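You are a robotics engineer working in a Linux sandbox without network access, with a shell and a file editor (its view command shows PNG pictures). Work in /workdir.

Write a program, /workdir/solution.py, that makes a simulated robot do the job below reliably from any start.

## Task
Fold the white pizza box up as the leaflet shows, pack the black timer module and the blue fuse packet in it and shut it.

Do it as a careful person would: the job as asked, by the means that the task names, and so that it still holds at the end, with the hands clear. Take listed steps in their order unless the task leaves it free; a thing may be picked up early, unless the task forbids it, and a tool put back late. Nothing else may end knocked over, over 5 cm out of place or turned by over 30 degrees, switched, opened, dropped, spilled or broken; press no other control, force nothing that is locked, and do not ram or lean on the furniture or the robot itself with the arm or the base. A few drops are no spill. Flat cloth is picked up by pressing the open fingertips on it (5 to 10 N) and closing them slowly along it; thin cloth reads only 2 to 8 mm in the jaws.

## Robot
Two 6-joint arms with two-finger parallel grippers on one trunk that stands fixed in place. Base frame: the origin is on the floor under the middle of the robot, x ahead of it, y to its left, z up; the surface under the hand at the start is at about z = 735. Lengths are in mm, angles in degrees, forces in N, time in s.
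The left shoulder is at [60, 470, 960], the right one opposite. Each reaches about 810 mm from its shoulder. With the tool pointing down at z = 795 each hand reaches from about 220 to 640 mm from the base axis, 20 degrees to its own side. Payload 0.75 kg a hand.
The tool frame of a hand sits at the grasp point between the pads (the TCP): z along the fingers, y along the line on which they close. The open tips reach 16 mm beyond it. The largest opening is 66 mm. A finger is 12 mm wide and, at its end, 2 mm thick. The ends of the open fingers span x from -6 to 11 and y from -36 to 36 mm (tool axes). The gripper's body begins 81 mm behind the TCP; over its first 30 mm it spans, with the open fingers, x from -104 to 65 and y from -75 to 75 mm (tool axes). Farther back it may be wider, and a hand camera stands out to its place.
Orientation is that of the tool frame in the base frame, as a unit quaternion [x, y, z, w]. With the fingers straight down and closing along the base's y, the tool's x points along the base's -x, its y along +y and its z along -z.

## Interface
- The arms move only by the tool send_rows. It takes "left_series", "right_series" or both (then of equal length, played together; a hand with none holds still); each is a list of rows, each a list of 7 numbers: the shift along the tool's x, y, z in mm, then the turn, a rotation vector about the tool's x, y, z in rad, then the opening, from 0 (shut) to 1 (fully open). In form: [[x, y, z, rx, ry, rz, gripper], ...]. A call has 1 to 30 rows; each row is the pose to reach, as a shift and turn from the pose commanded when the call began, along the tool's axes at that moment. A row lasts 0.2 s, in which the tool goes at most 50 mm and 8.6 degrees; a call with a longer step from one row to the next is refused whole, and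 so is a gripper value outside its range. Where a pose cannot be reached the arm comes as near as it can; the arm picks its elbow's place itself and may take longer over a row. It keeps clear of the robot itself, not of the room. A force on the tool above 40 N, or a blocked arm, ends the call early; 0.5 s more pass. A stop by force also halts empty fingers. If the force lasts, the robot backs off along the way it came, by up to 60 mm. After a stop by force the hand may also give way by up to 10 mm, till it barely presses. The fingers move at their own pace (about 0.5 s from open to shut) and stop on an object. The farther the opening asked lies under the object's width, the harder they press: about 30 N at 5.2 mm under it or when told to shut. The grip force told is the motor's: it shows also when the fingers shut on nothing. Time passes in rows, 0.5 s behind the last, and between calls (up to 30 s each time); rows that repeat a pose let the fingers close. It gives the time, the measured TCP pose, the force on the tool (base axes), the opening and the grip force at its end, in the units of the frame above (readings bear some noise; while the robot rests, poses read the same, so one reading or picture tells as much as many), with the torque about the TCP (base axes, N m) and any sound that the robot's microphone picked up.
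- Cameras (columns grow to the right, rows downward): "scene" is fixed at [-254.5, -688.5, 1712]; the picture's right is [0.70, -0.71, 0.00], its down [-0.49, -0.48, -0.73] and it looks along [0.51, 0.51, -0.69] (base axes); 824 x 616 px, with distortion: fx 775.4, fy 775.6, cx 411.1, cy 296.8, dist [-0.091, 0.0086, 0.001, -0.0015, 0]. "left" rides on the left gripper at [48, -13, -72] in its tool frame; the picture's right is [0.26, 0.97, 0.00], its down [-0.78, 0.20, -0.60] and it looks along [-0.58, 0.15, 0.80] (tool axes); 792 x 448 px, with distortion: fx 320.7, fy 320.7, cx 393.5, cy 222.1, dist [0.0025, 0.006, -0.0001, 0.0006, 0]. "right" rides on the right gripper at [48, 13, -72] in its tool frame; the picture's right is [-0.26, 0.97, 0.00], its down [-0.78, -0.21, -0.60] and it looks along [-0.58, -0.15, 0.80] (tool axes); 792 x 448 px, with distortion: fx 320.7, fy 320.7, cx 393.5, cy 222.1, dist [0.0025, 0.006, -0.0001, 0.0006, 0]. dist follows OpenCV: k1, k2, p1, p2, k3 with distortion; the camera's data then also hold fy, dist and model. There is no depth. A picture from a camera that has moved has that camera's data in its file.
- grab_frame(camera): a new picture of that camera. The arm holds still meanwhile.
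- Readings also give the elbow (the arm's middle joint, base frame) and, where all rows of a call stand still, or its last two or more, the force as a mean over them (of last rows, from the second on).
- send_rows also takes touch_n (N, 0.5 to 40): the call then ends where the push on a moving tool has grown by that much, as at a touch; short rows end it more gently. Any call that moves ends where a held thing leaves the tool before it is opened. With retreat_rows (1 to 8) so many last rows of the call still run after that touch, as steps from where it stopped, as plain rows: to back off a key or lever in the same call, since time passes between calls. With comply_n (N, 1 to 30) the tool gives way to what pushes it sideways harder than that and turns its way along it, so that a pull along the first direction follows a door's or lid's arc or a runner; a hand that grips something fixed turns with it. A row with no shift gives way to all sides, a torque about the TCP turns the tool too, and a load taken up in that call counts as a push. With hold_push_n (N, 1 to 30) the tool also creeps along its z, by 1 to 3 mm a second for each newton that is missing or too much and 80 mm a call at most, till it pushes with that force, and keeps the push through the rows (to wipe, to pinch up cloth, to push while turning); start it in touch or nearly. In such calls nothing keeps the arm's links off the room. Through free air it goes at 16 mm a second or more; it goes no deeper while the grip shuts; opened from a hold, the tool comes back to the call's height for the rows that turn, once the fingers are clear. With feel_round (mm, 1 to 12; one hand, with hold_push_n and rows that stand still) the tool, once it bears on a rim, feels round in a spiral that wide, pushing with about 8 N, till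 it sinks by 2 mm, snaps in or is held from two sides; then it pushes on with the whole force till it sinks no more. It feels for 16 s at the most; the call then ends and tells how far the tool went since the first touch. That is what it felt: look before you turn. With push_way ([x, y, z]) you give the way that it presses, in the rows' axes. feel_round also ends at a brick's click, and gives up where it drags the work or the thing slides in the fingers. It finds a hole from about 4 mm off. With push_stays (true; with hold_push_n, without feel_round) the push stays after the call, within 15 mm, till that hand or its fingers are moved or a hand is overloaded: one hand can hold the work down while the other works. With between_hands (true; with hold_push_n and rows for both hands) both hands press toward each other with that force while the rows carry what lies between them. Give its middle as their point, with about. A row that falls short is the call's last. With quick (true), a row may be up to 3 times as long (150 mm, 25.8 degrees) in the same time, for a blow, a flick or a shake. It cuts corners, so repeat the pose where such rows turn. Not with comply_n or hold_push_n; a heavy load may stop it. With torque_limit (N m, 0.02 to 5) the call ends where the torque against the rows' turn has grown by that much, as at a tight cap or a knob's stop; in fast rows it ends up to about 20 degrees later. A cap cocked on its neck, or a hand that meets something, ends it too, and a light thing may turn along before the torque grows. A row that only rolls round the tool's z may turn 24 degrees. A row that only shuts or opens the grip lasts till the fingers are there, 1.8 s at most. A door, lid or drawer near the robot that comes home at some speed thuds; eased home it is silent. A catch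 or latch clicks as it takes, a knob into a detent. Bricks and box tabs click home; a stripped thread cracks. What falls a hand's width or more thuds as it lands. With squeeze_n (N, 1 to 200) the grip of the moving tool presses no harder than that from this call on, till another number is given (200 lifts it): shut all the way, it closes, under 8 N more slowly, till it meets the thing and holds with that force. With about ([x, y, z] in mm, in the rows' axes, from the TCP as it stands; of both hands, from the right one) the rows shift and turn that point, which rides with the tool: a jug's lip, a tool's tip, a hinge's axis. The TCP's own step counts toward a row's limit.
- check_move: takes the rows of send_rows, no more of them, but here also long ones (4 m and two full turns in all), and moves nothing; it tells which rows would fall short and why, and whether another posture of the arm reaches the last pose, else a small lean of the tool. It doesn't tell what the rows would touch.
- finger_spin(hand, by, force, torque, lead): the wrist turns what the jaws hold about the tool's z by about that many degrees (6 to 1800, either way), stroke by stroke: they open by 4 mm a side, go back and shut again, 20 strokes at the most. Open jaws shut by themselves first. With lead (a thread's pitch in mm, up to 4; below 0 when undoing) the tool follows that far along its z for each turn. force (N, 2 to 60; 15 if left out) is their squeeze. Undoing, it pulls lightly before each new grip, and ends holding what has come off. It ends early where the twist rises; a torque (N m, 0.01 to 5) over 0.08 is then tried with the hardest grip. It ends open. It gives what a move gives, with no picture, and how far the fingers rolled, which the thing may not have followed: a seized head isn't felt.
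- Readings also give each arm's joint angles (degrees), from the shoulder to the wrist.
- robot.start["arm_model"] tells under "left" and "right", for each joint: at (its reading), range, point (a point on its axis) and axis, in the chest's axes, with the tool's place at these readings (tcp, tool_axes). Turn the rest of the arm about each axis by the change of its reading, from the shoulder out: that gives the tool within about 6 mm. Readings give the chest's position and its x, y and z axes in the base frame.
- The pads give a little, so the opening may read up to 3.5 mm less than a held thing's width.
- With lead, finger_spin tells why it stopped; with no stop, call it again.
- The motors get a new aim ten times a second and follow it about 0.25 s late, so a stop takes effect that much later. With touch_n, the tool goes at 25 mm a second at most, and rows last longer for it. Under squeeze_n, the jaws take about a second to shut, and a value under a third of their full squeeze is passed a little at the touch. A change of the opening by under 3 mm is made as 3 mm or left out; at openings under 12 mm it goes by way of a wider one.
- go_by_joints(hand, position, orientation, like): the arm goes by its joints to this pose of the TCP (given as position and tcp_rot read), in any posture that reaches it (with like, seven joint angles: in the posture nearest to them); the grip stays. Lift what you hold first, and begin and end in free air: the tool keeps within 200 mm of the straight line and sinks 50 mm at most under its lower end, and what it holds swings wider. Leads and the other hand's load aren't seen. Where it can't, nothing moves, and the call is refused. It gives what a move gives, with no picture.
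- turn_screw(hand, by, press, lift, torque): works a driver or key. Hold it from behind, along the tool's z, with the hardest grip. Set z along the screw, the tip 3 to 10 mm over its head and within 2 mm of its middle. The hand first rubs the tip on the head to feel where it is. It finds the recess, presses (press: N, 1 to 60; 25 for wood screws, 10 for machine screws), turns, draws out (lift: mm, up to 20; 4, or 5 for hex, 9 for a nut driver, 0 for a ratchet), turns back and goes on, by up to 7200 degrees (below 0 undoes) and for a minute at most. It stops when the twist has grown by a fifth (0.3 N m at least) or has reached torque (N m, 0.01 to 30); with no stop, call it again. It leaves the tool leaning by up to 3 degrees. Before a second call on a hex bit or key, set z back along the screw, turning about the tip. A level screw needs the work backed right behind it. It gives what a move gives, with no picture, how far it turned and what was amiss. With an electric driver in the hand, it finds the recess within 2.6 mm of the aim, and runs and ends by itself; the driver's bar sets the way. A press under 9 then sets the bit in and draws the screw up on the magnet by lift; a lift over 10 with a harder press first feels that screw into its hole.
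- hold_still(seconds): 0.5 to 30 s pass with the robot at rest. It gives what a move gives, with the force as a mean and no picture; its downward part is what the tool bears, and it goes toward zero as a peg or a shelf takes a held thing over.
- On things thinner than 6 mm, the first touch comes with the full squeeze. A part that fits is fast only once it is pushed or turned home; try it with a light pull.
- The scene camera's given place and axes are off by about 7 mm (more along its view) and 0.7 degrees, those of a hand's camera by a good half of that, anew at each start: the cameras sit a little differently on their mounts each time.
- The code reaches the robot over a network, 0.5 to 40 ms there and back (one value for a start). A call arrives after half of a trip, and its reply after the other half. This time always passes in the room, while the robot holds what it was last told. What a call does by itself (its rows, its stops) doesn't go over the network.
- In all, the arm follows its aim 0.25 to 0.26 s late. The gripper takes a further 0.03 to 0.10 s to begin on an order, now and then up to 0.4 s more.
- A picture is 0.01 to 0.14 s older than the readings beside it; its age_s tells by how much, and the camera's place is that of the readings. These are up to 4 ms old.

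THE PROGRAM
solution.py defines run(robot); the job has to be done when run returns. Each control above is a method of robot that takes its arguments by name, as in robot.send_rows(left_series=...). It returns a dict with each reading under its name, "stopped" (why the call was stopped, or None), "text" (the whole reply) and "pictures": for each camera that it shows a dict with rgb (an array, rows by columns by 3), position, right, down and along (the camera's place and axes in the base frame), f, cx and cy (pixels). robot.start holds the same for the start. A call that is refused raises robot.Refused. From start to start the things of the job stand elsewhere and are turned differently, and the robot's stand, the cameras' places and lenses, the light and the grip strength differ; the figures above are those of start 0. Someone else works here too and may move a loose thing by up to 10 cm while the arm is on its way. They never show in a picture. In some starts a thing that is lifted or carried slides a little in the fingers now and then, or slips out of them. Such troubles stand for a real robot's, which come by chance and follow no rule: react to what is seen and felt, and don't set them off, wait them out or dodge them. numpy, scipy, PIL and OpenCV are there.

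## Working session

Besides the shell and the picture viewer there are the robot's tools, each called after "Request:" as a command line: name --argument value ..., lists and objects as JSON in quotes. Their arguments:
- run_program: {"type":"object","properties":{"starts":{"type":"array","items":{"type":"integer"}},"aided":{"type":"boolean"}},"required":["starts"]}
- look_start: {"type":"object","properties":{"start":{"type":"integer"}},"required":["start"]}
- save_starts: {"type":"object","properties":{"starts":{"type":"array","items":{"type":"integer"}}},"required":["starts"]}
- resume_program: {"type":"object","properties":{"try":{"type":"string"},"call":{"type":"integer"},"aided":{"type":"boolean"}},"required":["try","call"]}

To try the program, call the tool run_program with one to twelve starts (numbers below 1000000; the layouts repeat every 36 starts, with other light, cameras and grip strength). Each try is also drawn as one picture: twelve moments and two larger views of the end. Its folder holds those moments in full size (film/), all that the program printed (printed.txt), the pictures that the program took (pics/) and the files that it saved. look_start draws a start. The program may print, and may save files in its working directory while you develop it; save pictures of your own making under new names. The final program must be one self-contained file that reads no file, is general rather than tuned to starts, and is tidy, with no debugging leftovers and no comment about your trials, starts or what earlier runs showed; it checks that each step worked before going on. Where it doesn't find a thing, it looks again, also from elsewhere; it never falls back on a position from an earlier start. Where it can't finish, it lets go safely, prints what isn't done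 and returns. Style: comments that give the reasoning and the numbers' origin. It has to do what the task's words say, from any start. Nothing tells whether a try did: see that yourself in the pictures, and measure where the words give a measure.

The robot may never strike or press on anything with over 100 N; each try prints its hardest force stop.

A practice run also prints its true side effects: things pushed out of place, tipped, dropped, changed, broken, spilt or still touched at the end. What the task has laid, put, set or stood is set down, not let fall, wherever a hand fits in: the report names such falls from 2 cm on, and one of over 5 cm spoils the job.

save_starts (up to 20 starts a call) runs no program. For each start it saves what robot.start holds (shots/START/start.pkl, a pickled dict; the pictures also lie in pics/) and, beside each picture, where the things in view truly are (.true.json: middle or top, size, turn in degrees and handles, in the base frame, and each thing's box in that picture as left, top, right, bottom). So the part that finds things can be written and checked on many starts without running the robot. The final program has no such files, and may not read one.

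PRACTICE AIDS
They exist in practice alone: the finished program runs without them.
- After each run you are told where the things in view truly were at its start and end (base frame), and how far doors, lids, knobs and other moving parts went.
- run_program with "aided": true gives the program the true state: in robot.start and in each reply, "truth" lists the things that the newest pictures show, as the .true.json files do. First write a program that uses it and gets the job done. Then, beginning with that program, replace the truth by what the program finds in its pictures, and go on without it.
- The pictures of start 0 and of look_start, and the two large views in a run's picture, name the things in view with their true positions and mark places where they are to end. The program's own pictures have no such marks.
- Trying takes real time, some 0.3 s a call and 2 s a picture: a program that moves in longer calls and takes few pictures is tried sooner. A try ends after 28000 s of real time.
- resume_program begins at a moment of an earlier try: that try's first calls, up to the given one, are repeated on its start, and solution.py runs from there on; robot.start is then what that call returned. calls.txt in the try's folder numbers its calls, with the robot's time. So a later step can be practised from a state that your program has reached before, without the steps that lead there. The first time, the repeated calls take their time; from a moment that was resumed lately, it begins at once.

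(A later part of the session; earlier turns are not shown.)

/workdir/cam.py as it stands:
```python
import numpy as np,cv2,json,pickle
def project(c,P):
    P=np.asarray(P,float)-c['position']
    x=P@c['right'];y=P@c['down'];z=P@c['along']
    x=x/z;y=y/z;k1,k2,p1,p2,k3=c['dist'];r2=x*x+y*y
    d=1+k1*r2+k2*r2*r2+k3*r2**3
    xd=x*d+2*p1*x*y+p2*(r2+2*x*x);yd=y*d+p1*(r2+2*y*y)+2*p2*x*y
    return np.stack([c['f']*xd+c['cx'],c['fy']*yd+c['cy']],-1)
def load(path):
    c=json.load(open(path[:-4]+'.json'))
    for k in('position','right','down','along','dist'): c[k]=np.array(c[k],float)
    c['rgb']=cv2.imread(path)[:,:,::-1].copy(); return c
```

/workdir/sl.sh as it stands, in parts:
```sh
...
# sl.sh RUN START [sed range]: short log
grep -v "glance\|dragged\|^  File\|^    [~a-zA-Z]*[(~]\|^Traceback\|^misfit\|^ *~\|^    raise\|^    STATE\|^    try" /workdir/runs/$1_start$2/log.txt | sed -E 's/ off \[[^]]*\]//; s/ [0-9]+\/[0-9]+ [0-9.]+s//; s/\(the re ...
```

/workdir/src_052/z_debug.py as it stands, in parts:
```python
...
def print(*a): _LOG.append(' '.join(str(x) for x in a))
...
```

```bash
cd /workdir && cat > tmp/t40.py <<'EOF'
import pickle,sys,numpy as np
np.set_printoptions(precision=0,suppress=True)
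run,a,b=sys.argv[1],int(sys.argv[2]),int(sys.argv[3])
R=pickle.load(open(f'/workdir/runs/{run}/rec.pkl','rb'))
for i,(k,kw,r) in enumerate(R,1):
    if a<=i<=b:
        t={e['name']:e for e in r.get('truth') or []}
        e=t.get('white pizza box')
        print(i,k,len(kw.get('left_series',kw.get('right_series',[]))),r.get('time_s'),e and (e['centre'],e['yaw']),r.get('left_position'),r.get('right_position'),r.get('left_ft_force'),r.get('right_ft_force'),(r.get('stopped') or '')[:40])
EOF
python3 tmp/t40.py 052_start14 53 75 | cut -c1-230; cat tmp/t34.py | head -20; python3 tmp/t34.py 052
```

```text
53 grab_frame 0 None ([445.0, 81.0, 736.0], 12.0) None None None None 
54 send_rows 19 123.0 ([445.0, 81.0, 736.0], 12.0) [338.0, 298.3, 780.4] [407.3, -60.1, 777.2] [-0.5, 0.0, 2.3] [0.8, 0.5, 1.7] 
55 grab_frame 0 None ([445.0, 81.0, 736.0], 12.0) None None None None 
56 send_rows 6 124.8 ([445.0, 81.0, 737.0], 12.0) [339.3, 298.3, 757.8] [405.7, -62.4, 752.8] [-0.2, -1.3, 22.7] [-3.6, -6.1, 23.3] 
57 send_rows 19 129.1 ([522.0, 39.0, 737.0], -14.0) [525.5, 282.0, 755.6] [311.9, -13.5, 749.3] [-10.0, 5.7, 22.1] [5.6, -20.6, 23.0] 
58 send_rows 6 130.8 ([522.0, 39.0, 737.0], -14.0) [524.7, 282.0, 794.3] [313.0, -13.9, 794.0] [2.6, -1.6, -2.0] [0.1, -0.2, -1.7] 
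59 send_rows 17 134.9 ([522.0, 39.0, 737.0], -14.0) [420.7, 201.3, 1021.5] [360.3, -128.3, 1019.9] [0.0, -0.6, -1.4] [3.0, 3.2, 0.8] 
60 grab_frame 0 None ([522.0, 39.0, 737.0], -14.0) None None None None 
61 grab_frame 0 None ([522.0, 39.0, 737.0], -14.0) None None None None 
62 send_rows 14 143.0 ([522.0, 39.0, 737.0], -14.0) [499.0, 248.9, 778.6] [428.7, -21.9, 777.9] [-0.1, 0.2, 1.0] [0.3, -0.2, 1.3] 
63 grab_frame 0 None ([522.0, 39.0, 737.0], -14.0) None None None None 
64 send_rows 6 144.8 ([522.0, 39.0, 737.0], -14.0) [497.6, 250.9, 753.8] [427.5, -24.1, 753.2] [-4.8, 2.6, 19.8] [0.8, -1.5, 26.1] 
65 send_rows 24 149.8 ([427.0, -1.0, 737.0], -51.0) [539.8, 179.7, 753.7] [294.2, 19.3, 751.0] [-2.1, 7.1, 15.7] [4.6, -4.6, 15.3] 
66 go_by_joints 0 150.6 ([426.0, -1.0, 737.0], -51.0) [540.0, 178.8, 753.8] [294.0, 19.5, 751.1] [-0.4, 0.1, 1.1] [3.9, -2.4, 15.4] 
67 go_by_joints 0 151.4 ([426.0, -1.0, 737.0], -51.0) [540.0, 178.7, 753.9] [293.7, 19.7, 751.2] [-0.1, -0.4, 0.4] [-0.4, -0.8, 1.1] 
68 send_rows 9 152.4 ([426.0, -1.0, 737.0], -52.0) [540.0, 178.5, 754.2] [294.1, 22.1, 757.3] [-0.3, -0.5, -0.2] [-0.1, -0.1, 0.4] stopped in row 1 (right hand): the force
69 go_by_joints 0 153.1 ([426.0, -1.0, 737.0], -52.0) [539.7, 178.4, 754.3] [294.1, 22.0, 757.1] [0.1, 0.7, -0.1] [-0.4, -0.7, 0.5] 
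70 go_by_joints 0 153.8 ([426.0, -1.0, 737.0], -52.0) [539.9, 178.3, 754.5] [294.0, 21.8, 757.0] [0.1, -0.2, 0.0] [0.3, -1.2, -0.1] 
71 send_rows 9 156.4 ([426.0, -1.0, 737.0], -52.0) [533.0, 184.5, 833.6] [294.1, 22.0, 757.3] [0.0, 0.2, -2.9] [-0.8, 1.1, -0.8] 
72 send_rows 9 158.7 ([426.0, -1.0, 737.0], -52.0) [533.3, 184.3, 834.7] [288.0, 16.3, 837.2] [0.7, -1.3, -2.3] [0.3, 0.1, -2.2] 
73 send_rows 9 161.2 ([426.0, -1.0, 737.0], -52.0) [525.3, 191.8, 912.2] [288.2, 16.8, 838.1] [0.2, -1.0, -2.0] [1.1, 1.0, -2.4] 
74 send_rows 15 164.9 ([426.0, -1.0, 737.0], -52.0) [423.4, 132.3, 1021.1] [419.2, -126.1, 1021.5] [-3.0, 3.3, -1.2] [0.0, 0.3, -2.7] 
75 grab_frame 0 None ([426.0, -1.0, 737.0], -52.0) None None None None 
import pickle,glob,sys,numpy as np,re
for d in sorted(sum((glob.glob(f'/workdir/runs/{r}_*') for r in sys.argv[1:]),[])):
    try: rec=pickle.load(open(d+'/rec.pkl','rb'))
    except OSError: continue
    last={};out=[]
    for i,(k,kw,r) in enumerate(rec):
        for e in r.get('truth') or []:
            if 'pizza box' in e['name'] or 'centre' not in e and 'top' not in e: continue
            p=np.array(e.get('centre',e.get('top')));n=e['name']
            if n in last and np.linalg.norm(p-last[n][0])>2.5 and (p[2]<757 and last[n][0][2]<757 and p[2]>750 or 'timer' not in n and 'fuse' not in n): out.append(f'{n[:12]} #{last[n][1]}-{i+1} {np.round(p-last[n][0])[:2]}')
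            last[n]=(p,i+1)
    print(d[-11:],'; '.join(out)[:600], '' if out else list(last))
052_start10 black timer  #442-443 [-2. -2.]; black timer  #443-444 [2. 3.] 
052_start11 blue fuse pa #429-430 [1. 3.]; blue fuse pa #430-431 [-3. -2.] 
052_start12 black timer  #533-534 [ 2. -1.]; blue fuse pa #557-558 [4. 2.] 
052_start13 black timer  #489-490 [-1. -2.]; black timer  #490-491 [2. 1.] 
052_start14 blue fuse pa #486-487 [0. 3.]; blue fuse pa #488-489 [2. 1.] 
/052_start2 black timer  #528-529 [2. 3.]; black timer  #529-530 [ 1. -1.] 
052_start28  ['black timer module', 'blue fuse packet', 'small goods board', 'yellow towel', 'blue t-shirt', 'box leaflet']
/052_start3 black timer  #468-469 [2. 6.]; blue fuse pa #489-490 [ 1. -3.] 
/052_start7 black timer  #455-456 [2. 0.]; blue fuse pa #483-484 [1. 0.] 
/052_start8 black timer  #270-271 [-2.  9.]; blue fuse pa #270-271 [-2.  5.]; small goods  #270-279 [-2.  8.]; blue fuse pa #563-564 [3. 3.] 
```

```bash
cd /workdir && for s in 7 3 13; do head -12 runs/052_start$s/log.txt | cut -c1-200 | grep -v glance; echo; done; grep -h "packed\|way " runs/052_start*/log.txt | cut -c1-120 | head -50
```

```text
misfit [1.8 1.5 1.  0.8 1.  1.2 1.3 0.7 0.6 1.9 2.5 0.8 1.1 2.2 1.1 1.2 1.8 1.6 2.  1.7] [401.7  50.3  14.7]
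  look 52  |[401.7  50.4  14.7] off [-0.1 -0.1 -0.1]  400/404 0.2s 
goal [360.  20. -90.] 18
slide [-21.6   9.7 -74.6] 5 (((-76, 83), -10, 32, 0), ((70, -135), 45, 20, 0)) left
    dragged [ -0.7  -1.6   0.5   9.4 -13.2  -3.3] [-7.5, 3.5, 15.5] [7.4, -11.1, 15.3]
  look 61  |[417.8  45.4 -31.4] off [ 0.4 -0.2  0.1]  377/377 4.0s 
slide [-58.1 -25.2 -58.7] 5 (((-76, 83), -80, 32, 0), ((76, -85), 45, 10, 0)) left
    dragged [ 2.1  2.7  0.1 -1.7 -4.  -0.8] [-4.3, 9.3, 14.5] [6.4, -3.1, 14.5]
  look 70  |[375.2  10.4 -77.7] off [ 0.4 -0.1  0. ]  410/411 0.2s 
slide [-15.6   9.7 -12.3] 7 (((-113, 0), -10, 32, 0), ((113, 0), 10, 32, 0)) left

misfit [2.1 2.4 1.7 0.9 2.5 1.4 1.4 1.2 2.3 2.2 2.  1.  1.4 2.2 1.2 1.8 2.2 1.2 1.3 1.4] [379.9  10.3  -5.6]
  look 51  |[379.9  10.3  -5.6] off [ 0.5 -0.6  0. ]  374/388 0.2s 
goal [380.   0. -90.] 18
slide [ -0.4  10.3 -64.4] 9 (((-76, 83), -10, 32, 0), ((70, -135), 10, 10, 0)) left
    dragged [ 0.4 -0.2  0.9  4.5 -6.1 -0.7] [-9.2, 6.0, 19.1] [4.1, -11.0, 20.6]
  look 60  |[394.7   9.7 -57.5] off [ 0.3 -0.1  0.1]  398/401 0.2s 
slide [-15.   -9.7 -32.6] 10 (((-113, 0), -10, 32, 0), ((113, 0), 10, 32, 0)) left
    dragged [-1.8 -3.1  0.7  5.6 -8.4 -0.3] [-8.8, 4.4, 18.7] [9.6, -1.1, 14.6]
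  look 69  |[385.6  -6.2 -85.1] off [-0.2  0.3  0. ]  356/363 0.2s 
STEP lift side- 16 ['right', (True, -1, 0), [((-110.5, 0), 60, 15, 90)]]

misfit [1.1 1.5 0.6 1.5 0.8 1.8 1.  1.2 1.1 1.7 2.  1.8 1.5 1.6 1.6 1.7 2.6 1.1 2.1 2.6] [459.5  12.1  15. ]
  look 51  |[459.5  12.1  14.9] off [-0.1 -0.5 -0.1]  379/381 0.2s 
goal [360.   0. -90.] 20
slide [-59.3   8.4 -54.9] 13 (((-58, 236), -10, 10, 0), ((-76, -85), 80, 20, 0)) left
    dragged [ 0.6  1.4 -0.4  5.7 -4.3 -0.7] [-9.5, 7.1, 21.2] [3.6, -11.0, 19.6]
  look 59  |[426.7   5.6 -32.1] off [ 0.1 -0.2 -0.1]  368/368 0.2s 
slide [-46.8  14.6 -17.8] 8 (((-72, 200), -45, 10, 0), ((70, -135), 45, 10, 0)) left
    dragged [ 1.   1.8 -0.5 -1.8 -4.2 -0.3] [-4.5, 4.7, 9.5] [6.8, -2.1, 12.4]
  look 67  |[397.3  12.4 -45.5] off [-0.4  0.2 -0.1]  392/392 0.2s 
slide [-16.9   7.4  -4.4] 8 (((-72, 200), -10, 20, 0), ((70, -135), 10, 10, 0)) left

    way 9 328 360 0
    packed [ -9.2 -10.4 -75.2 -76.3] [ 27.7 -12.3  29.6 -10.4]
    way 3 328 360 -15
    packed [61.4 61.4 11.4 11.4] [26.7 -7.3 26.7 -7.3]
    way 7 34 0 0
    packed [-10.9 -10.7 -76.9 -76.7] [ 29.9 -10.1  29.6 -10.4]
    way 7 34 0 0
    packed [63.3 63.4 13.3 13.4] [26.  -8.  25.8 -8.2]
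    way 2 315 300 0
    packed [-67.2 -67.   -1.2  -1. ] [-9.5 30.5 -9.9 30.1]
    way 2 315 390 -15
    packed [22.1 56.1 21.7 55.7] [ 37.   36.8 -13.  -13.2]
    way 7 65 90 0
    packed [-17.6 -57.6 -17.5 -57.5] [-25.9 -25.9  40.1  40.1]
    way 3 65 90 -15
    packed [55.6 21.6 55.9 21.9] [-13.8 -13.6  36.2  36.4]
    way 11 349 359 0
    packed [-10.5 -10.3 -76.5 -76.3] [ 29.6 -10.4  29.2 -10.8]
    way 3 349 359 -15
    packed [61.8 62.2 11.8 12.2] [25.8 -8.2 25.1 -8.9]
    way 10 86 120 0
    packed [-19.  -59.  -18.5 -58.5] [-22.4 -22.1  43.6  43.9]
    way 1 86 30 -15
    packed [13.8 13.8 63.8 63.8] [-8.3 25.7 -8.3 25.7]
    way 8 6 31 0
    packed [-72.4 -71.9  -6.4  -5.9] [-11.2  28.8 -12.1  27.9]
    way 2 6 31 -15
    packed [ 9.   8.8 59.  58.8] [-6.5 27.5 -6.3 27.7]
    way 8 7 0 0
    packed [ -7.3  -7.7 -73.3 -73.7] [ 28.9 -11.1  29.7 -10.3]
    way 4 6 0 -15
    packed [62.  61.5 12.  11.5] [26.7 -7.3 27.4 -6.6]
    way 11 97 91 0
    packed [-17.8 -57.8 -17.2 -57.2] [-24.7 -24.4  41.3  41.6]
    way 4 96 91 -15
    packed [55.5 21.5 55.8 21.8] [-16.  -15.7  34.   34.3]
    way 7 76 120 0
    packed [-18.1 -58.1 -18.6 -58.6] [-22.5 -22.8  43.5  43.2]
    way 2 76 30 -15
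    packed [12.4 12.7 62.4 62.7] [-6.6 27.4 -7.1 26.9]
```

```bash
cd /workdir && for s in 10 11 14 2 7; do echo "== $s"; grep -n -B4 -A1 "^Trying" runs/052_start$s/log.txt | grep -v "^--\|steer\|\[key\]" | sed -E 's/ off \[[^]]*\]//; s/ +/ /g' | cut -c1-170 | grep -v "^[0-9]*- look.*LOST"; done 2>&1 | head -70
```

```text
== 10
76-STEP fold flap 5 ['right', (-1, 15), [((40, 130), 180, 40, 0)]]
77- glance 283 left 26/26 [-0. 0.3 0.2] 
78- glance 285 right 45/45 [-0. -0.6 -0.3] 
80:Trying again: row 13 (row 13: joint 6 at its end (1 is at the shoulder); short by 23.0 mm and 8.0 degrees)
81- look 299 fr=89 to=81 in=98 fl=55 si-=89 fe-=90 be-=87 si+=89 fe+=90 be+=87 |[376.2 139.1 168.5] 293/332 0.6s 
== 11
47--- stage 2 done, robot 424 s, real 691 s
48-STEP tip front 11 ['left', (-1, -1, 0), [((0, -88), 120, 15, 90)]]
49- glance 185 right 9/15 [0. 0. 0.] 
50- glance 187 left 55/56 [ 0.1 0.2 -0. ] 
51:Trying again: the arms would touch
52- look 198 fr=16 si-=82 fe-=85 be-=88 si+=83 fe+=85 be+=88 |[394.2 0.5 -88.4] fr-3 in+3 413/436 0.9s 
106-STEP raise back 0 ['left', (1, -15), [((-30, 0), 150, 27, -90)]]
107- glance 379 right 11/12 [ 1.9 -0. 0.6] fl-3
108- glance 381 left 43/44 [-1.6 0.5 -0.7] 
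110:Trying again: row 28 (row 28: the arm would meet the other arm; short by 6.0 mm and 0.0 degrees)
111- look 388 fr=89 to=81 in=98 ba=32 li=7 fl=51 si-=91 fe-=90 be-=89 wi-=94 si+=89 fe+=90 be+=88 wi+=99 |[362.6 -64.2 -0.4] fl+3 290/316 3.7s 
149- look 473 fr=89 to=81 in=98 ba=87 li=96 fl=84 si-=91 fe-=90 be-=90 wi-=93 si+=89 fe+=90 be+=90 wi+=97 |[367.4 -61.2 -0.8] be--7 227/358 30.7s 
150--- stage 8 done, robot 1078 s, real 1694 s
152:Trying again: the box was not seen
153- look 480 fr=89 to=81 in=98 ba=87 li=96 fl=84 si-=91 fe-=90 be-=90 wi-=93 si+=89 fe+=90 be+=90 wi+=97 |[367.3 -61.2 -0.7] be--7 227/328 11.5s BAD
== 14
7- look 59 |[522.7 37.6 -14. ] 405/407 4.2s 
8-slide [-122.2 -37.4 -45.9] 7 (((-72, 200), -45, 20, 0), ((-76, -85), 45, 20, 0)) left
9- glance 63 left 52/54 [ 0.1 0.1 -0. ] 
11:Trying again: row 22 (row 22: the arm would meet the robot's body; short by 7.0 mm and 0.0 degrees)
12- [stopped] 68 stopped in row 1 (right hand): the force on the tool passed its limit at 40 N (the readings are from after the stop); the commanded pose is 
56--- stage 2 done, robot 513 s, real 829 s
57-STEP tip front 8 ['left', (-1, -1, 0), [((0, -88), 120, 15, 90)]]
58- glance 213 right 18/21 [ 0.3 -0.2 0.1] 
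59- glance 215 left 51/52 [-0.1 0.3 -0. ] 
60:Trying again: the arms would touch
61- look 220 si-=83 fe-=84 be-=88 si+=85 fe+=85 be+=87 |[380.4 -40.4 -90.4] 351/366 0.8s 
160- look 529 fr=89 to=86 in=93 ba=87 li=96 fl=83 si-=91 fe-=90 be-=89 wi-=93 si+=90 fe+=90 be+=89 wi+=97 |[362. -36. -1.6] to-3 in+3 li+4 fl+3 214/281 4.4s 
161--- stage 8 done, robot 1250 s, real 1887 s
163:Trying again: the box was not seen
164- look 536 fr=89 to=86 in=93 ba=87 li=96 fl=83 si-=91 fe-=90 be-=89 wi-=93 si+=90 fe+=90 be+=89 wi+=97 |[362. -36. -1.6] to-3 in+3 fl+3 269/324 0.3s 
== 2
58--- stage 2 done, robot 506 s, real 824 s
59-STEP tip front 11 ['right', (1, 1, 0), [((0, -88), 60, 15, -90)]]
60- glance 229 left 34/35 [-0.5 0.4 -0.1] fr-3
61- glance 231 right 55/56 [0.3 0.1 0. ] fr-3
62:Trying again: the arms would touch
63- look 241 fr=15 si-=84 fe-=85 be-=87 si+=82 fe+=84 be+=89 |[ 379.9 20.9 -100.6] 337/364 0.8s 
84- look 315 fr=89 to=86 in=93 fl=19 si-=89 fe-=90 be-=87 si+=90 fe+=90 be+=89 |[376.6 140.1 167.8] to-3 in+3 li+3 fl-3 288/338 0.8s 
85-STEP fold flap 6 ['right', (-1, 15), [((40, 130), 180, 40, 0)]]
86- glance 320 left 25/25 [ 0.3 -0.5 -0.1] in+3 li+3
88:Trying again: row 5 (row 5: the arm would meet the robot's body; short by 8.0 mm and 1.0 degrees)
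== 7
49- look 196 si-=86 fe-=85 be-=88 si+=82 fe+=84 be+=88 |[373. 22.7 -87.8] fr-3 to+3 in+4 ba-3 li+3 359/383 1.4s 
50--- stage 2 done, robot 473 s, real 747 s
51-STEP tip front 4 ['right', (1, 1, 0), [((0, -88), 270, 15, 90)]]
53:Trying again: row 19 (row 19: joint 6 at its end (1 is at the shoulder); short by 3.0 mm and 8.0 degrees)
```

```bash
cd /workdir && for s in 12 8; do grep -n -A5 "^STEP roll" runs/052_start$s/log.txt | sed -E 's/ +/ /g' | cut -c1-190; done; cat tmp/t20.py; cat lib.py
```

```text
74:STEP roll front 0 ['right', (20, 1, 0), [((0, 38), 270, 40, -90), (-72, 25, 1, -10)]]
75- glance 273 left 32/32 [-0.2 0.1 0.3] off [-0.4 0.4 0.1] 
76- glance 275 right 9/9 [ 0.1 -0.7 -0. ] off [-0.3 -0.3 0.1] 
77- look 298 fr=51 to=54 in=40 si-=84 fe-=87 be-=89 si+=85 fe+=86 be+=87 |[399.3 13.6 -18.7] off [-0.6 0.4 -0.1] fr-3 to-18 in+26 349/368 2.7s 
78-goal [400. -20. -40.] 5
79-slide [ 1.3 -34. -21.2] 18 ((-1, 1, 0),) left
--
82:STEP roll front 5 ['right', (20, 1, 15), [((-20, 30), 0, 27, 90), (-72, 25, 1, 0)]]
83- glance 314 left 18/22 [-0.2 0.5 0.2] off [-0.4 1.1 -0. ] to-23 in+22
84- glance 316 right 27/29 [ 0.7 -0.7 -0.3] off [ 0.3 0.4 -0.3] fr+3 to-23 in+20
85- [key] 325 heard click, click
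86- look 331 fr=89 to=88 in=91 si-=89 fe-=90 be-=89 si+=89 fe+=90 be+=87 |[404.1 -22.7 -40.2] off [-0. -0.2 -0.1] to-5 in+5 376/406 1.8s 
87--- stage 3 done, robot 763 s, real 1192 s
70:STEP roll front -3 ['right', (20, 1, 0), [((0, 38), 270, 40, -90), (-72, 35, 1, -10)]]
71- glance 264 left 16/16 [-0.1 -0.3 0.4] off [-0.2 -0.5 0.4] 
72- glance 266 right 11/11 [-0.4 0.2 0. ] off [-0.7 -0.4 0.4] 
73- [stopped] 272 stopped in row 15 (right hand): the held thing left the tool; the commanded pose is now the measured one
74- [stopped] 273 stopped (right hand): the held thing left the tool; the commanded pose is now the measured one
75- look 293 fr=50 to=38 in=64 si-=83 fe-=85 be-=89 si+=86 fe+=86 be+=88 |[404.3 32.3 -8.7] off [0.2 0. 0.1] 309/325 2.9s 
--
80:STEP roll front 0 ['right', (20, 1, 0), [((-20, 38), 270, 40, 0), (-72, 25, 1, -10)]]
81- glance 311 left 10/10 [-0.4 -0.3 0. ] off [ 0.7 -0.9 0.1] fr-3 to+3
82- glance 313 right 51/52 [0.1 1.6 0.1] off [0.8 0.7 0.1] 
83- [key] 324 heard click, click
84- look 329 fr=89 to=82 in=97 si-=90 fe-=90 be-=89 si+=89 fe+=90 be+=88 |[401.2 20.9 -19. ] off [ 1.1 -0. 0.2] 354/384 1.8s 
85--- stage 3 done, robot 761 s, real 1199 s
from lib import *
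import sys
run,a,b=sys.argv[1],int(sys.argv[2]),int(sys.argv[3])
d=glob.glob(f'/workdir/runs/{run}*')[0];rec=pickle.load(open(d+'/rec.pkl','rb'));st=pickle.load(open(d+'/state.pkl','rb'))
n0=int(re.search(r'RESUME=\((\d+)',open(d+'/solution.py').read())[1]) if 'RESUME=(' in open(d+'/solution.py').read() else 0
reply={}
m=max(k for k in st['marks'] if k<=a);box=Box(*st['truth'][m])
for i,(k,kw,r) in enumerate(rec):
    reply={**reply,**r};n=i+1+n0
    if a<=n<=b:
        bot=_B() if 0 else type('B',(),{})();bot.reply=reply;s=f'{n} {k[:5]} {len(kw.get("left_series",[]))}/{len(kw.get("right_series",[]))} t{reply["time_s"]:.0f}'
        for h in('left','right'):
            arm=Arm(bot,h);arm.cal=st['cal'][h=='right'];s+=f' | {box.local(arm.point())} w{arm.width:.0f} F{np.array(reply[h+"_ft_force"])@box.R}'
        t={e['name'].replace('white pizza box ',''):e for e in r.get('truth') or []}
        s+=' '+' '.join(f"{''.join(w[0] for w in n.split())}{t[n]['now']:.0f}" for n in(('front wall','wall top','inner wall','left side','right side','left front ear','right front ear') if len(sys.argv)<5 else ('back wall','lid','lid flap','left lid wing','right lid wing','left side','right side')) if n in t)
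        print(s)
import glob
exec(''.join(open(f).read() for f in sorted(glob.glob('/workdir/src/[a-y]_*.py'))))
import pickle,json,time,sys
np.set_printoptions(precision=1,suppress=True,linewidth=200)
from cam import load
def draw(view,box,k=1):
    im=cv2.resize(np.uint8(view.rgb)[...,::-1],None,fx=k,fy=k,interpolation=cv2.INTER_CUBIC);e=Edges(view,box,2)
    for p,c in zip(e.pixel,e.confirmed()): cv2.circle(im,tuple(np.int32(((p+.5)*k-.5)*16)),int(16*1.2),(0,200,0) if c else (0,0,255),-1,cv2.LINE_AA,4)
    return im
class Replay:
    """Plays back a recorded try, whatever the arguments."""
    class Refused(Exception): pass
    def __init__(s,run):
        s.dir=sorted(glob.glob(f'/workdir/runs/{run}*'),key=len)[0]; s.rec=pickle.load(open(s.dir+'/rec.pkl','rb')); s.i=0
        s.pics=[p for p in sorted(glob.glob(s.dir+'/pics/*.png'),key=lambda p:int(p.split('/')[-1].split('_')[0])) if not p.split('/')[-1].startswith('000')]; s.k=0
        s.start=dict(s.rec[0][2])
    def __getattr__(s,name):
        def f(**kw):
            while s.rec[s.i][0]!=name and (name=='grab_frame' or s.rec[s.i][0]!='grab_frame'): s.i+=1
            k,a,r=s.rec[s.i]
            if k!=name: return dict(s.last)
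            if name=='send_rows':
                while s.i+1<len(s.rec) and s.rec[s.i+1][0]=='send_rows': s.i+=1
                k,a,r=s.rec[s.i]
            s.i+=1; r=dict(r)
            if name=='grab_frame': r['pictures']={a['camera']:load(s.pics[s.k])}; s.k+=1
            else: s.last=r
            return r
        return f
def frames_of(run):
    """All grabbed pictures of a try: (call, camera, picture, last readings, truth so far)."""
    r=Replay(run); out=[]; reply={}; truth={}
    for i,(k,a,x) in enumerate(r.rec):
        reply={**reply,**x}
        for e in x.get('truth') or []: truth={**truth,e['name'].replace('white pizza box ',''):dict(e,n=i+1)}
        if k=='grab_frame': out.append((i+1,a['camera'],r.pics[r.k],reply,truth)); r.k+=1
    return out
class _B: pass
def looks(run):
    """{call: (views, last box, result, true box)} for each look of a try."""
    d=sorted(glob.glob(f'/workdir/runs/{run}*'))[0];st=pickle.load(open(d+'/state.pkl','rb'));F=frames_of(run);out={}
    n0=min(st['marks']) if not F or F[0][0]<min(st['marks']) and 'RESUME=(' in open(d+'/solution.py').read() else 0
    n0=int(re.search(r'RESUME=\((\d+)',open(d+'/solution.py').read())[1]) if n0 else 0
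    def view(n):
        (_,c,p,reply,_),=[f for f in F if f[0]+n0==n];bot=_B();bot.reply=reply;arm=Arm(bot,c);arm.cal=st['cal'][c=='right'];return View(load(p),*arm.camera())
    for n,(place,angle,result,stage) in st['marks'].items():
        try: out[n]=([view(n+1),view(n+2)],Box(place,angle),result,Box(*st['truth'][n]) if n in st.get('truth',{}) else None)
        except ValueError: pass
    return out
def pic(run,n):
    """View and state of call n of a try."""
    d=sorted(glob.glob(f'/workdir/runs/{run}*'),key=len)[0];st=pickle.load(open(d+'/state.pkl','rb'));F=frames_of(d.split('/')[-1]+'/')if 0 else frames_of(d.split('/')[-1])
    src=open(d+'/solution.py').read();n0=int(re.search(r'RESUME=\((\d+)',src)[1]) if 'RESUME=(' in src else 0
    (_,c,p,reply,truth),=[f for f in F if f[0]+n0==n];bot=_B();bot.reply=reply;arm=Arm(bot,c);arm.cal=st['cal'][c=='right'];return View(load(p),*arm.camera()),st,arm,truth
TN={'white pizza box':('base',0,0),'front wall':('front',0,-83.2),'wall top':('top',0,-108.2),'inner wall':('inner',0,-132.5),'back wall':('back',0,83.3),'lid':('lid',0,161.3),'lid flap':('flap',0,234.9)}
for w,s,t in(('left',-1,'-'),('right',1,'+')):
    TN.update({w+' side':('side'+t,s*113.2,0),w+' front ear':('front ear'+t,s*113,-85.3),w+' back ear':('back ear'+t,s*113,82.6),w+' lid wing':('wing'+t,s*102.7,164)})
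def truth_box(T,st):
    last=max(e['n'] for e in T.values());b=T['white pizza box']
    box=Box((*b['centre'][:2],b['yaw']),{TN[n][0]:e['now'] for n,e in T.items() if n in TN and 'now' in e})
    use=[n for n,e in T.items() if n in TN and e['n']>=last-1]
    def res(x):
        R,t=box.but(place=x).frames();return np.concatenate([(t[NAMES.index(TN[n][0])]+R[NAMES.index(TN[n][0])]@[*TN[n][1:],0]-T[n]['centre'])[:2] for n in use]+[(x-box.place)*.05])
    t=box.but(place=least_squares(res,box.place,loss='soft_l1').x);a,b=[Box(p) for p in st['g']]
    return t.but(place=[*(b.origin+b.R@a.R.T@(t.origin-a.origin))[:2],wrap(t.place[2]+b.place[2]-a.place[2])])
def all_glances(run):
    d=sorted(glob.glob(f'/workdir/runs/{run}*'),key=len)[0];st=pickle.load(open(d+'/state.pkl','rb'))
    for n,c,p,reply,T in frames_of(run):
        if n in st['glances']:
            bot=_B();bot.reply=reply;arm=Arm(bot,c);arm.cal=st['cal'][c=='right'];place,angle,loose=st['glances'][n]
            yield n,View(load(p),*arm.camera()),arm,Box(place,angle),loose,truth_box(T,st) if T else None
```

```bash
cd /workdir && echo 12; ./py tmp/t20.py 052_start12 276 297 | cut -c1-200; echo; ./py tmp/t20.py 052_start12 320 328 | cut -c1-200; echo 8; ./py tmp/t20.py 052_start8 268 291 | cut -c1-200
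```

```text
12
276 send_ 0/2 t639 | [-0.7 40.5  2.6] w0 F[-2.2  1.8 23.6] | [  21.1 -169.3   13.8] w14 F[-0.7 -2.6  2.9] fw18 wt0 iw0 ls82 rs85 lfe85 rfe85
277 send_ 0/1 t640 | [-0.7 40.5  2.6] w0 F[-3.2  1.7 22.9] | [  19.1 -167.2   12.7] w14 F[-0.8 -2.1  2.1] fw18 wt0 iw0 ls82 rs85 lfe85 rfe85
278 send_ 0/1 t641 | [-0.7 40.5  2.6] w0 F[-2.8  3.1 23.1] | [  18.1 -166.8   13. ] w14 F[ 1.2  2.6 -2.6] fw18 wt0 iw0 ls82 rs85 lfe85 rfe85
279 send_ 0/1 t641 | [-0.7 40.5  2.6] w0 F[-1.6  2.4 23.5] | [  18.  -169.6   11.7] w14 F[ 1.8  2.3 -2.8] fw18 wt0 iw0 ls82 rs85 lfe85 rfe85
280 send_ 0/30 t648 | [-0.1 40.3  3. ] w0 F[-2.6  1.5 21.1] | [ 17.5 -50.   41. ] w48 F[-2.7 -5.5  7.6] fw91 wt68 iw20 ls85 rs85 lfe100 rfe99
281 send_ 0/16 t652 | [-0.7 40.1  2.4] w0 F[-2.3  3.4 24.2] | [ 19.2 -53.4  18.6] w20 F[1.2 3.8 4.4] fw89 wt96 iw62 ls90 rs90 lfe90 rfe90
282 send_ 0/6 t653 | [-0.3 40.9  2.4] w0 F[-3.   2.4 23.9] | [ 19.2 -53.6  18.1] w20 F[0.2 4.6 3.8] fw89 wt95 iw63 ls90 rs90 lfe90 rfe90
283 hold_ 0/0 t656 | [-0.3 40.9  2.4] w0 F[-1.7  1.  22.8] | [ 20.  -54.1  18.6] w19 F[-0.6  3.4  4.4] fw89 wt94 iw65 ls90 rs90 lfe90 rfe90
284 hold_ 0/0 t658 | [-0.3 40.9  2.4] w0 F[-2.5  2.1 23.4] | [ 19.6 -54.2  18.1] w19 F[0.3 1.6 3.5] fw89 wt92 iw67 ls89 rs89 lfe90 rfe90
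285 hold_ 0/0 t661 | [-0.3 40.9  2.4] w0 F[-1.6  1.5 23.2] | [ 19.6 -54.2  18.1] w19 F[-0.9  1.9  1.4] fw89 wt91 iw68 ls89 rs89 lfe90 rfe90
286 send_ 0/2 t662 | [-0.3 40.9  2.4] w0 F[-1.7  2.3 24.3] | [ 19.7 -53.9  19.1] w19 F[-1.   0.4  2.4] fw89 wt91 iw69 ls89 rs89 lfe90 rfe90
287 send_ 30/0 t668 | [-91.6  33.1  90.3] w0 F[ 2.  -2.4 -1.6] | [ 20.  -54.   19.1] w19 F[-0.3  2.4  2.7] fw88 wt91 iw70 ls89 rs89 lfe90 rfe90
288 send_ 5/0 t670 | [-72.6 -55.1  54.9] w0 F[-1.3  2.6  1.6] | [ 19.9 -54.6  18.6] w19 F[-1.1  1.8  1.9] fw88 wt91 iw70 ls89 rs89 lfe90 rfe90
289 send_ 6/0 t672 | [-75.7 -50.2  43.2] w0 F[-0.9  0.5 23.1] | [ 19.9 -54.6  18.6] w19 F[0.4 1.4 1.4] fw88 wt91 iw70 ls89 rs89 lfe90 rfe90
290 send_ 0/5 t673 | [-76.  -49.6  42.7] w0 F[-0.1 -0.7 23.9] | [ 20.3 -54.6  18.3] w19 F[-0.8 -5.9 10.7] fw88 wt91 iw70 ls89 rs89 lfe90 rfe90
291 send_ 0/5 t675 | [-75.8 -49.9  42.8] w0 F[-0.6  1.2 23. ] | [ 20.5 -54.   18.8] w19 F[ 1.1  2.3 19.9] fw88 wt91 iw70 ls89 rs89 lfe90 rfe90
292 send_ 0/5 t676 | [-75.8 -49.9  42.8] w0 F[-0.7  1.1 24.6] | [ 20.5 -54.9  17.8] w19 F[-0.1 -1.9 24.5] fw88 wt91 iw69 ls89 rs89 lfe90 rfe90
293 send_ 0/5 t678 | [-75.8 -49.9  42.8] w0 F[-0.9  0.  23.8] | [ 20.3 -54.8  17.8] w19 F[-1.4 -4.  31.8] fw88 wt91 iw69 ls89 rs89 lfe90 rfe90
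294 send_ 0/7 t680 | [-75.8 -49.9  42.8] w0 F[-2.2  2.1 25.2] | [ 20.  -50.9  21.1] w40 F[ 0.1  1.7 -0.4] fw88 wt91 iw69 ls89 rs89 lfe90 rfe90
295 send_ 4/0 t682 | [-89.1 -50.4  84.1] w0 F[ 3.1 -2.9 -2.4] | [ 20.6 -50.1  22.5] w40 F[ 0.5  2.3 -0.1] fw87 wt87 iw50 ls89 rs89 lfe89 rfe89
296 send_ 0/3 t683 | [-89.6 -49.4  84.2] w0 F[ 2.2 -2.7 -1.5] | [ 20.1 -54.6  74.5] w40 F[-0.1 -0.  -2.7] fw81 wt70 iw50 ls88 rs88 lfe89 rfe89
297 send_ 30/30 t689 | [-130.8   68.8  271.7] w66 F[-1.6  1.9 -1.3] | [  32.5 -203.7  263.9] w66 F[0.7 4.5 0.3] fw51 wt54 iw40 ls84 rs85 lfe87 rfe86

320 send_ 0/2 t740 | [-23.7  33.4   2.8] w0 F[-3.4  0.8 24.2] | [ 20.8 -58.7  14.8] w9 F[-0.8 -3.3  0.8] fw90 wt70 iw110 ls88 rs88 lfe90 rfe90
321 send_ 15/0 t744 | [-71.4 -56.6  55.4] w0 F[-2.3  2.3  0.5] | [ 20.8 -58.3  15.7] w9 F[ 0.5 -1.3  1.3] fw90 wt70 iw110 ls88 rs88 lfe90 rfe90
322 send_ 1/0 t745 | [-70.6 -55.   55.5] w0 F[ 3.6 -2.4 -1.7] | [ 20.9 -58.   15.7] w9 F[-0.4 -1.1  0.8] fw90 wt70 iw110 ls88 rs88 lfe90 rfe90
323 send_ 1/0 t745 | [-74.2 -53.5  53.6] w0 F[ 1.2 -1.5 -1.3] | [ 21.  -57.3  16.1] w9 F[ 0.8 -0.9  0.1] fw90 wt70 iw110 ls88 rs88 lfe90 rfe90
324 send_ 1/0 t746 | [-72.3 -54.5  55.3] w0 F[-0.3 -0.3 -1.8] | [ 21.  -57.3  16.1] w9 F[ 0.5 -0.6  0.2] fw90 wt70 iw110 ls88 rs88 lfe90 rfe90
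325 send_ 6/0 t748 | [-75.8 -52.6  46.5] w0 F[-0.4  0.7 27.4] | [ 20.5 -57.4  15.1] w9 F[-0.8 -0.7 -3.1] fw90 wt80 iw101 ls89 rs89 lfe90 rfe90
326 send_ 0/5 t749 | [-75.4 -52.2  46.6] w0 F[ 2.2 -0.4 22.8] | [ 21.3 -57.9  14.7] w9 F[-1.8  0.3 10.9] fw91 wt82 iw99 ls89 rs89 lfe90 rfe90
327 send_ 0/7 t752 | [-75.5 -52.4  45.7] w0 F[ 1.4 -1.7 21.3] | [ 21.2 -55.4  17.4] w40 F[-1.3 -1.7 -1.3] fw91 wt88 iw91 ls89 rs89 lfe90 rfe90
328 send_ 4/0 t753 | [-88.9 -54.   86.1] w0 F[ 3.9 -2.6 -1.7] | [ 21.3 -54.8  17.9] w40 F[-0.9 -1.9 -1.6] fw89 wt88 iw91 ls89 rs89 lfe90 rfe90
8
268 send_ 0/1 t628 | [-1.8 39.2  2.5] w0 F[-2.5  3.1 22.1] | [  23.8 -168.9   14.1] w14 F[-1.9 -4.9  7.7] fw17 wt0 iw0 ls81 rs86 lfe84 rfe84
269 send_ 0/1 t628 | [-1.8 39.2  2.5] w0 F[-4.   3.3 21.2] | [  23.6 -168.6   13.5] w13 F[-2.7 -6.6 12. ] fw17 wt0 iw0 ls81 rs86 lfe84 rfe84
270 send_ 0/1 t629 | [-1.2 38.9  2.9] w0 F[-3.6  3.7 21.8] | [  24.  -168.3   13.7] w13 F[ 2.1 -0.5 11.2] fw17 wt0 iw0 ls81 rs86 lfe84 rfe84
271 send_ 0/30 t636 | [-1.9 38.9  2.1] w0 F[-3.1  1.3 22.6] | [ 15.3 -45.2  38.4] w45 F[-5.9 -9.3 14.3] fw92 wt55 iw40 ls84 rs84 lfe104 rfe105
272 send_ 0/15 t640 | [-1.7 37.9  3.2] w0 F[0.8 1.3 0.2] | [ 15.6 -58.6   4.5] w12 F[ 0.5 -0.4  1. ] fw90 wt60 iw116 ls88 rs88 lfe90 rfe90
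273 go_by 0/0 t640 | [-1.3 37.8  3.3] w0 F[0.  0.5 0. ] | [ 15.7 -59.1   4.5] w10 F[-1.  -2.9  0.6] fw91 wt60 iw119 ls88 rs88 lfe90 rfe90
274 go_by 0/0 t642 | [-1.2 37.7  3.4] w0 F[0.9 0.6 0.9] | [ 15.5 -57.1   3.8] w14 F[2.3 1.4 0.1] fw90 wt57 iw116 ls88 rs88 lfe90 rfe90
275 go_by 0/0 t643 | [-1.1 38.3  2.9] w0 F[-1.8  1.6 21.6] | [ 15.2 -57.    3.8] w11 F[-0.7  2.  -0.5] fw90 wt58 iw119 ls88 rs88 lfe90 rfe90
276 go_by 0/0 t644 | [-1.1 38.3  2.9] w0 F[-1.7  1.2 21.3] | [ 15.2 -57.    3.8] w11 F[ 0.2  1.6 -0.6] fw90 wt58 iw119 ls88 rs88 lfe90 rfe90
277 send_ 0/6 t646 | [-1.1 38.3  2.9] w0 F[-3.5  2.5 23.6] | [ 15.3 -57.5   3.9] w8 F[0.9 1.5 0.4] fw91 wt59 iw120 ls88 rs88 lfe90 rfe90
278 send_ 0/2 t646 | [-1.1 38.3  2.9] w0 F[-1.6  2.6 23. ] | [ 15.1 -57.8   3.9] w8 F[0.2 1.4 0.4] fw91 wt59 iw120 ls88 rs88 lfe90 rfe90
279 send_ 30/0 t653 | [-91.   -9.6  80.8] w0 F[-1.2  3.3  1.9] | [ 16.1 -58.    4.8] w8 F[-0.1  1.1  0.5] fw91 wt59 iw120 ls88 rs88 lfe90 rfe90
280 send_ 4/0 t654 | [-73.1 -58.2  56.9] w0 F[-2.5  3.   1.5] | [ 16.1 -58.    4.8] w8 F[ 1.1  1.5 -1.1] fw91 wt59 iw120 ls88 rs88 lfe90 rfe90
281 send_ 1/0 t655 | [-71.6 -57.8  54.9] w0 F[ 0.2 -1.1 -0.1] | [ 16.1 -58.    4.8] w8 F[ 0.3  0.8 -0.5] fw91 wt59 iw120 ls88 rs88 lfe90 rfe90
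282 send_ 1/0 t656 | [-69.9 -57.6  55.7] w0 F[-1.8  2.5  1.8] | [ 16.1 -58.    4.8] w8 F[-0.   0.7 -0.8] fw91 wt59 iw120 ls88 rs88 lfe90 rfe90
283 send_ 1/0 t656 | [-70.7 -55.6  54.7] w0 F[ 1.5 -3.8 -2.7] | [ 16.1 -58.    4.8] w8 F[ 0.4  1.2 -0.3] fw91 wt59 iw120 ls88 rs88 lfe90 rfe90
284 send_ 6/0 t658 | [-72.5 -54.8  48.3] w0 F[-2.4  2.1 29.9] | [ 16.1 -58.    4.8] w9 F[ 0.  -0.1  0. ] fw91 wt60 iw119 ls88 rs88 lfe90 rfe90
285 send_ 0/5 t660 | [-71.3 -53.4  47.8] w0 F[ 0.5  1.  24.2] | [ 16.4 -57.6   3.9] w8 F[ 1.6 -2.5 20.2] fw90 wt66 iw114 ls88 rs88 lfe90 rfe90
286 send_ 0/5 t661 | [-71.  -54.   48.3] w0 F[-1.5  0.9 23.9] | [ 16.4 -57.6   3.9] w8 F[-2.1 -7.6 24.8] fw90 wt66 iw114 ls88 rs88 lfe90 rfe90
287 send_ 0/5 t663 | [-71.  -53.6  48.3] w0 F[ 0.9  1.8 23.9] | [ 16.7 -57.8   3.9] w8 F[ 2.1  0.3 33.5] fw90 wt66 iw113 ls88 rs88 lfe90 rfe90
288 send_ 0/5 t664 | [-71.3 -53.3  47.2] w0 F[-0.   1.2 24.3] | [ 16.4 -58.3   3.4] w9 F[ 2.   0.3 38.1] fw90 wt67 iw113 ls88 rs88 lfe90 rfe90
289 send_ 0/7 t666 | [-71.5 -52.6  46.2] w0 F[ 0.7  2.1 23.2] | [ 13.7 -52.2   4.7] w40 F[ 1.1  1.9 -1.2] fw90 wt83 iw71 ls89 rs89 lfe90 rfe90
290 send_ 4/0 t668 | [-93.6 -50.   81.6] w0 F[ 1.4 -2.3 -1.9] | [ 12.9 -51.8   4.7] w41 F[ 1.   0.4 -0.6] fw68 wt42 iw70 ls84 rs86 lfe86 rfe86
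291 send_ 0/3 t669 | [-93.8 -49.8  82.8] w0 F[ 1.4 -3.3 -2. ] | [ 10.7 -55.9  56.5] w40 F[-0.7 -0.2 -1.7] fw51 wt38 iw64 ls83 rs86 lfe85 rfe86
```

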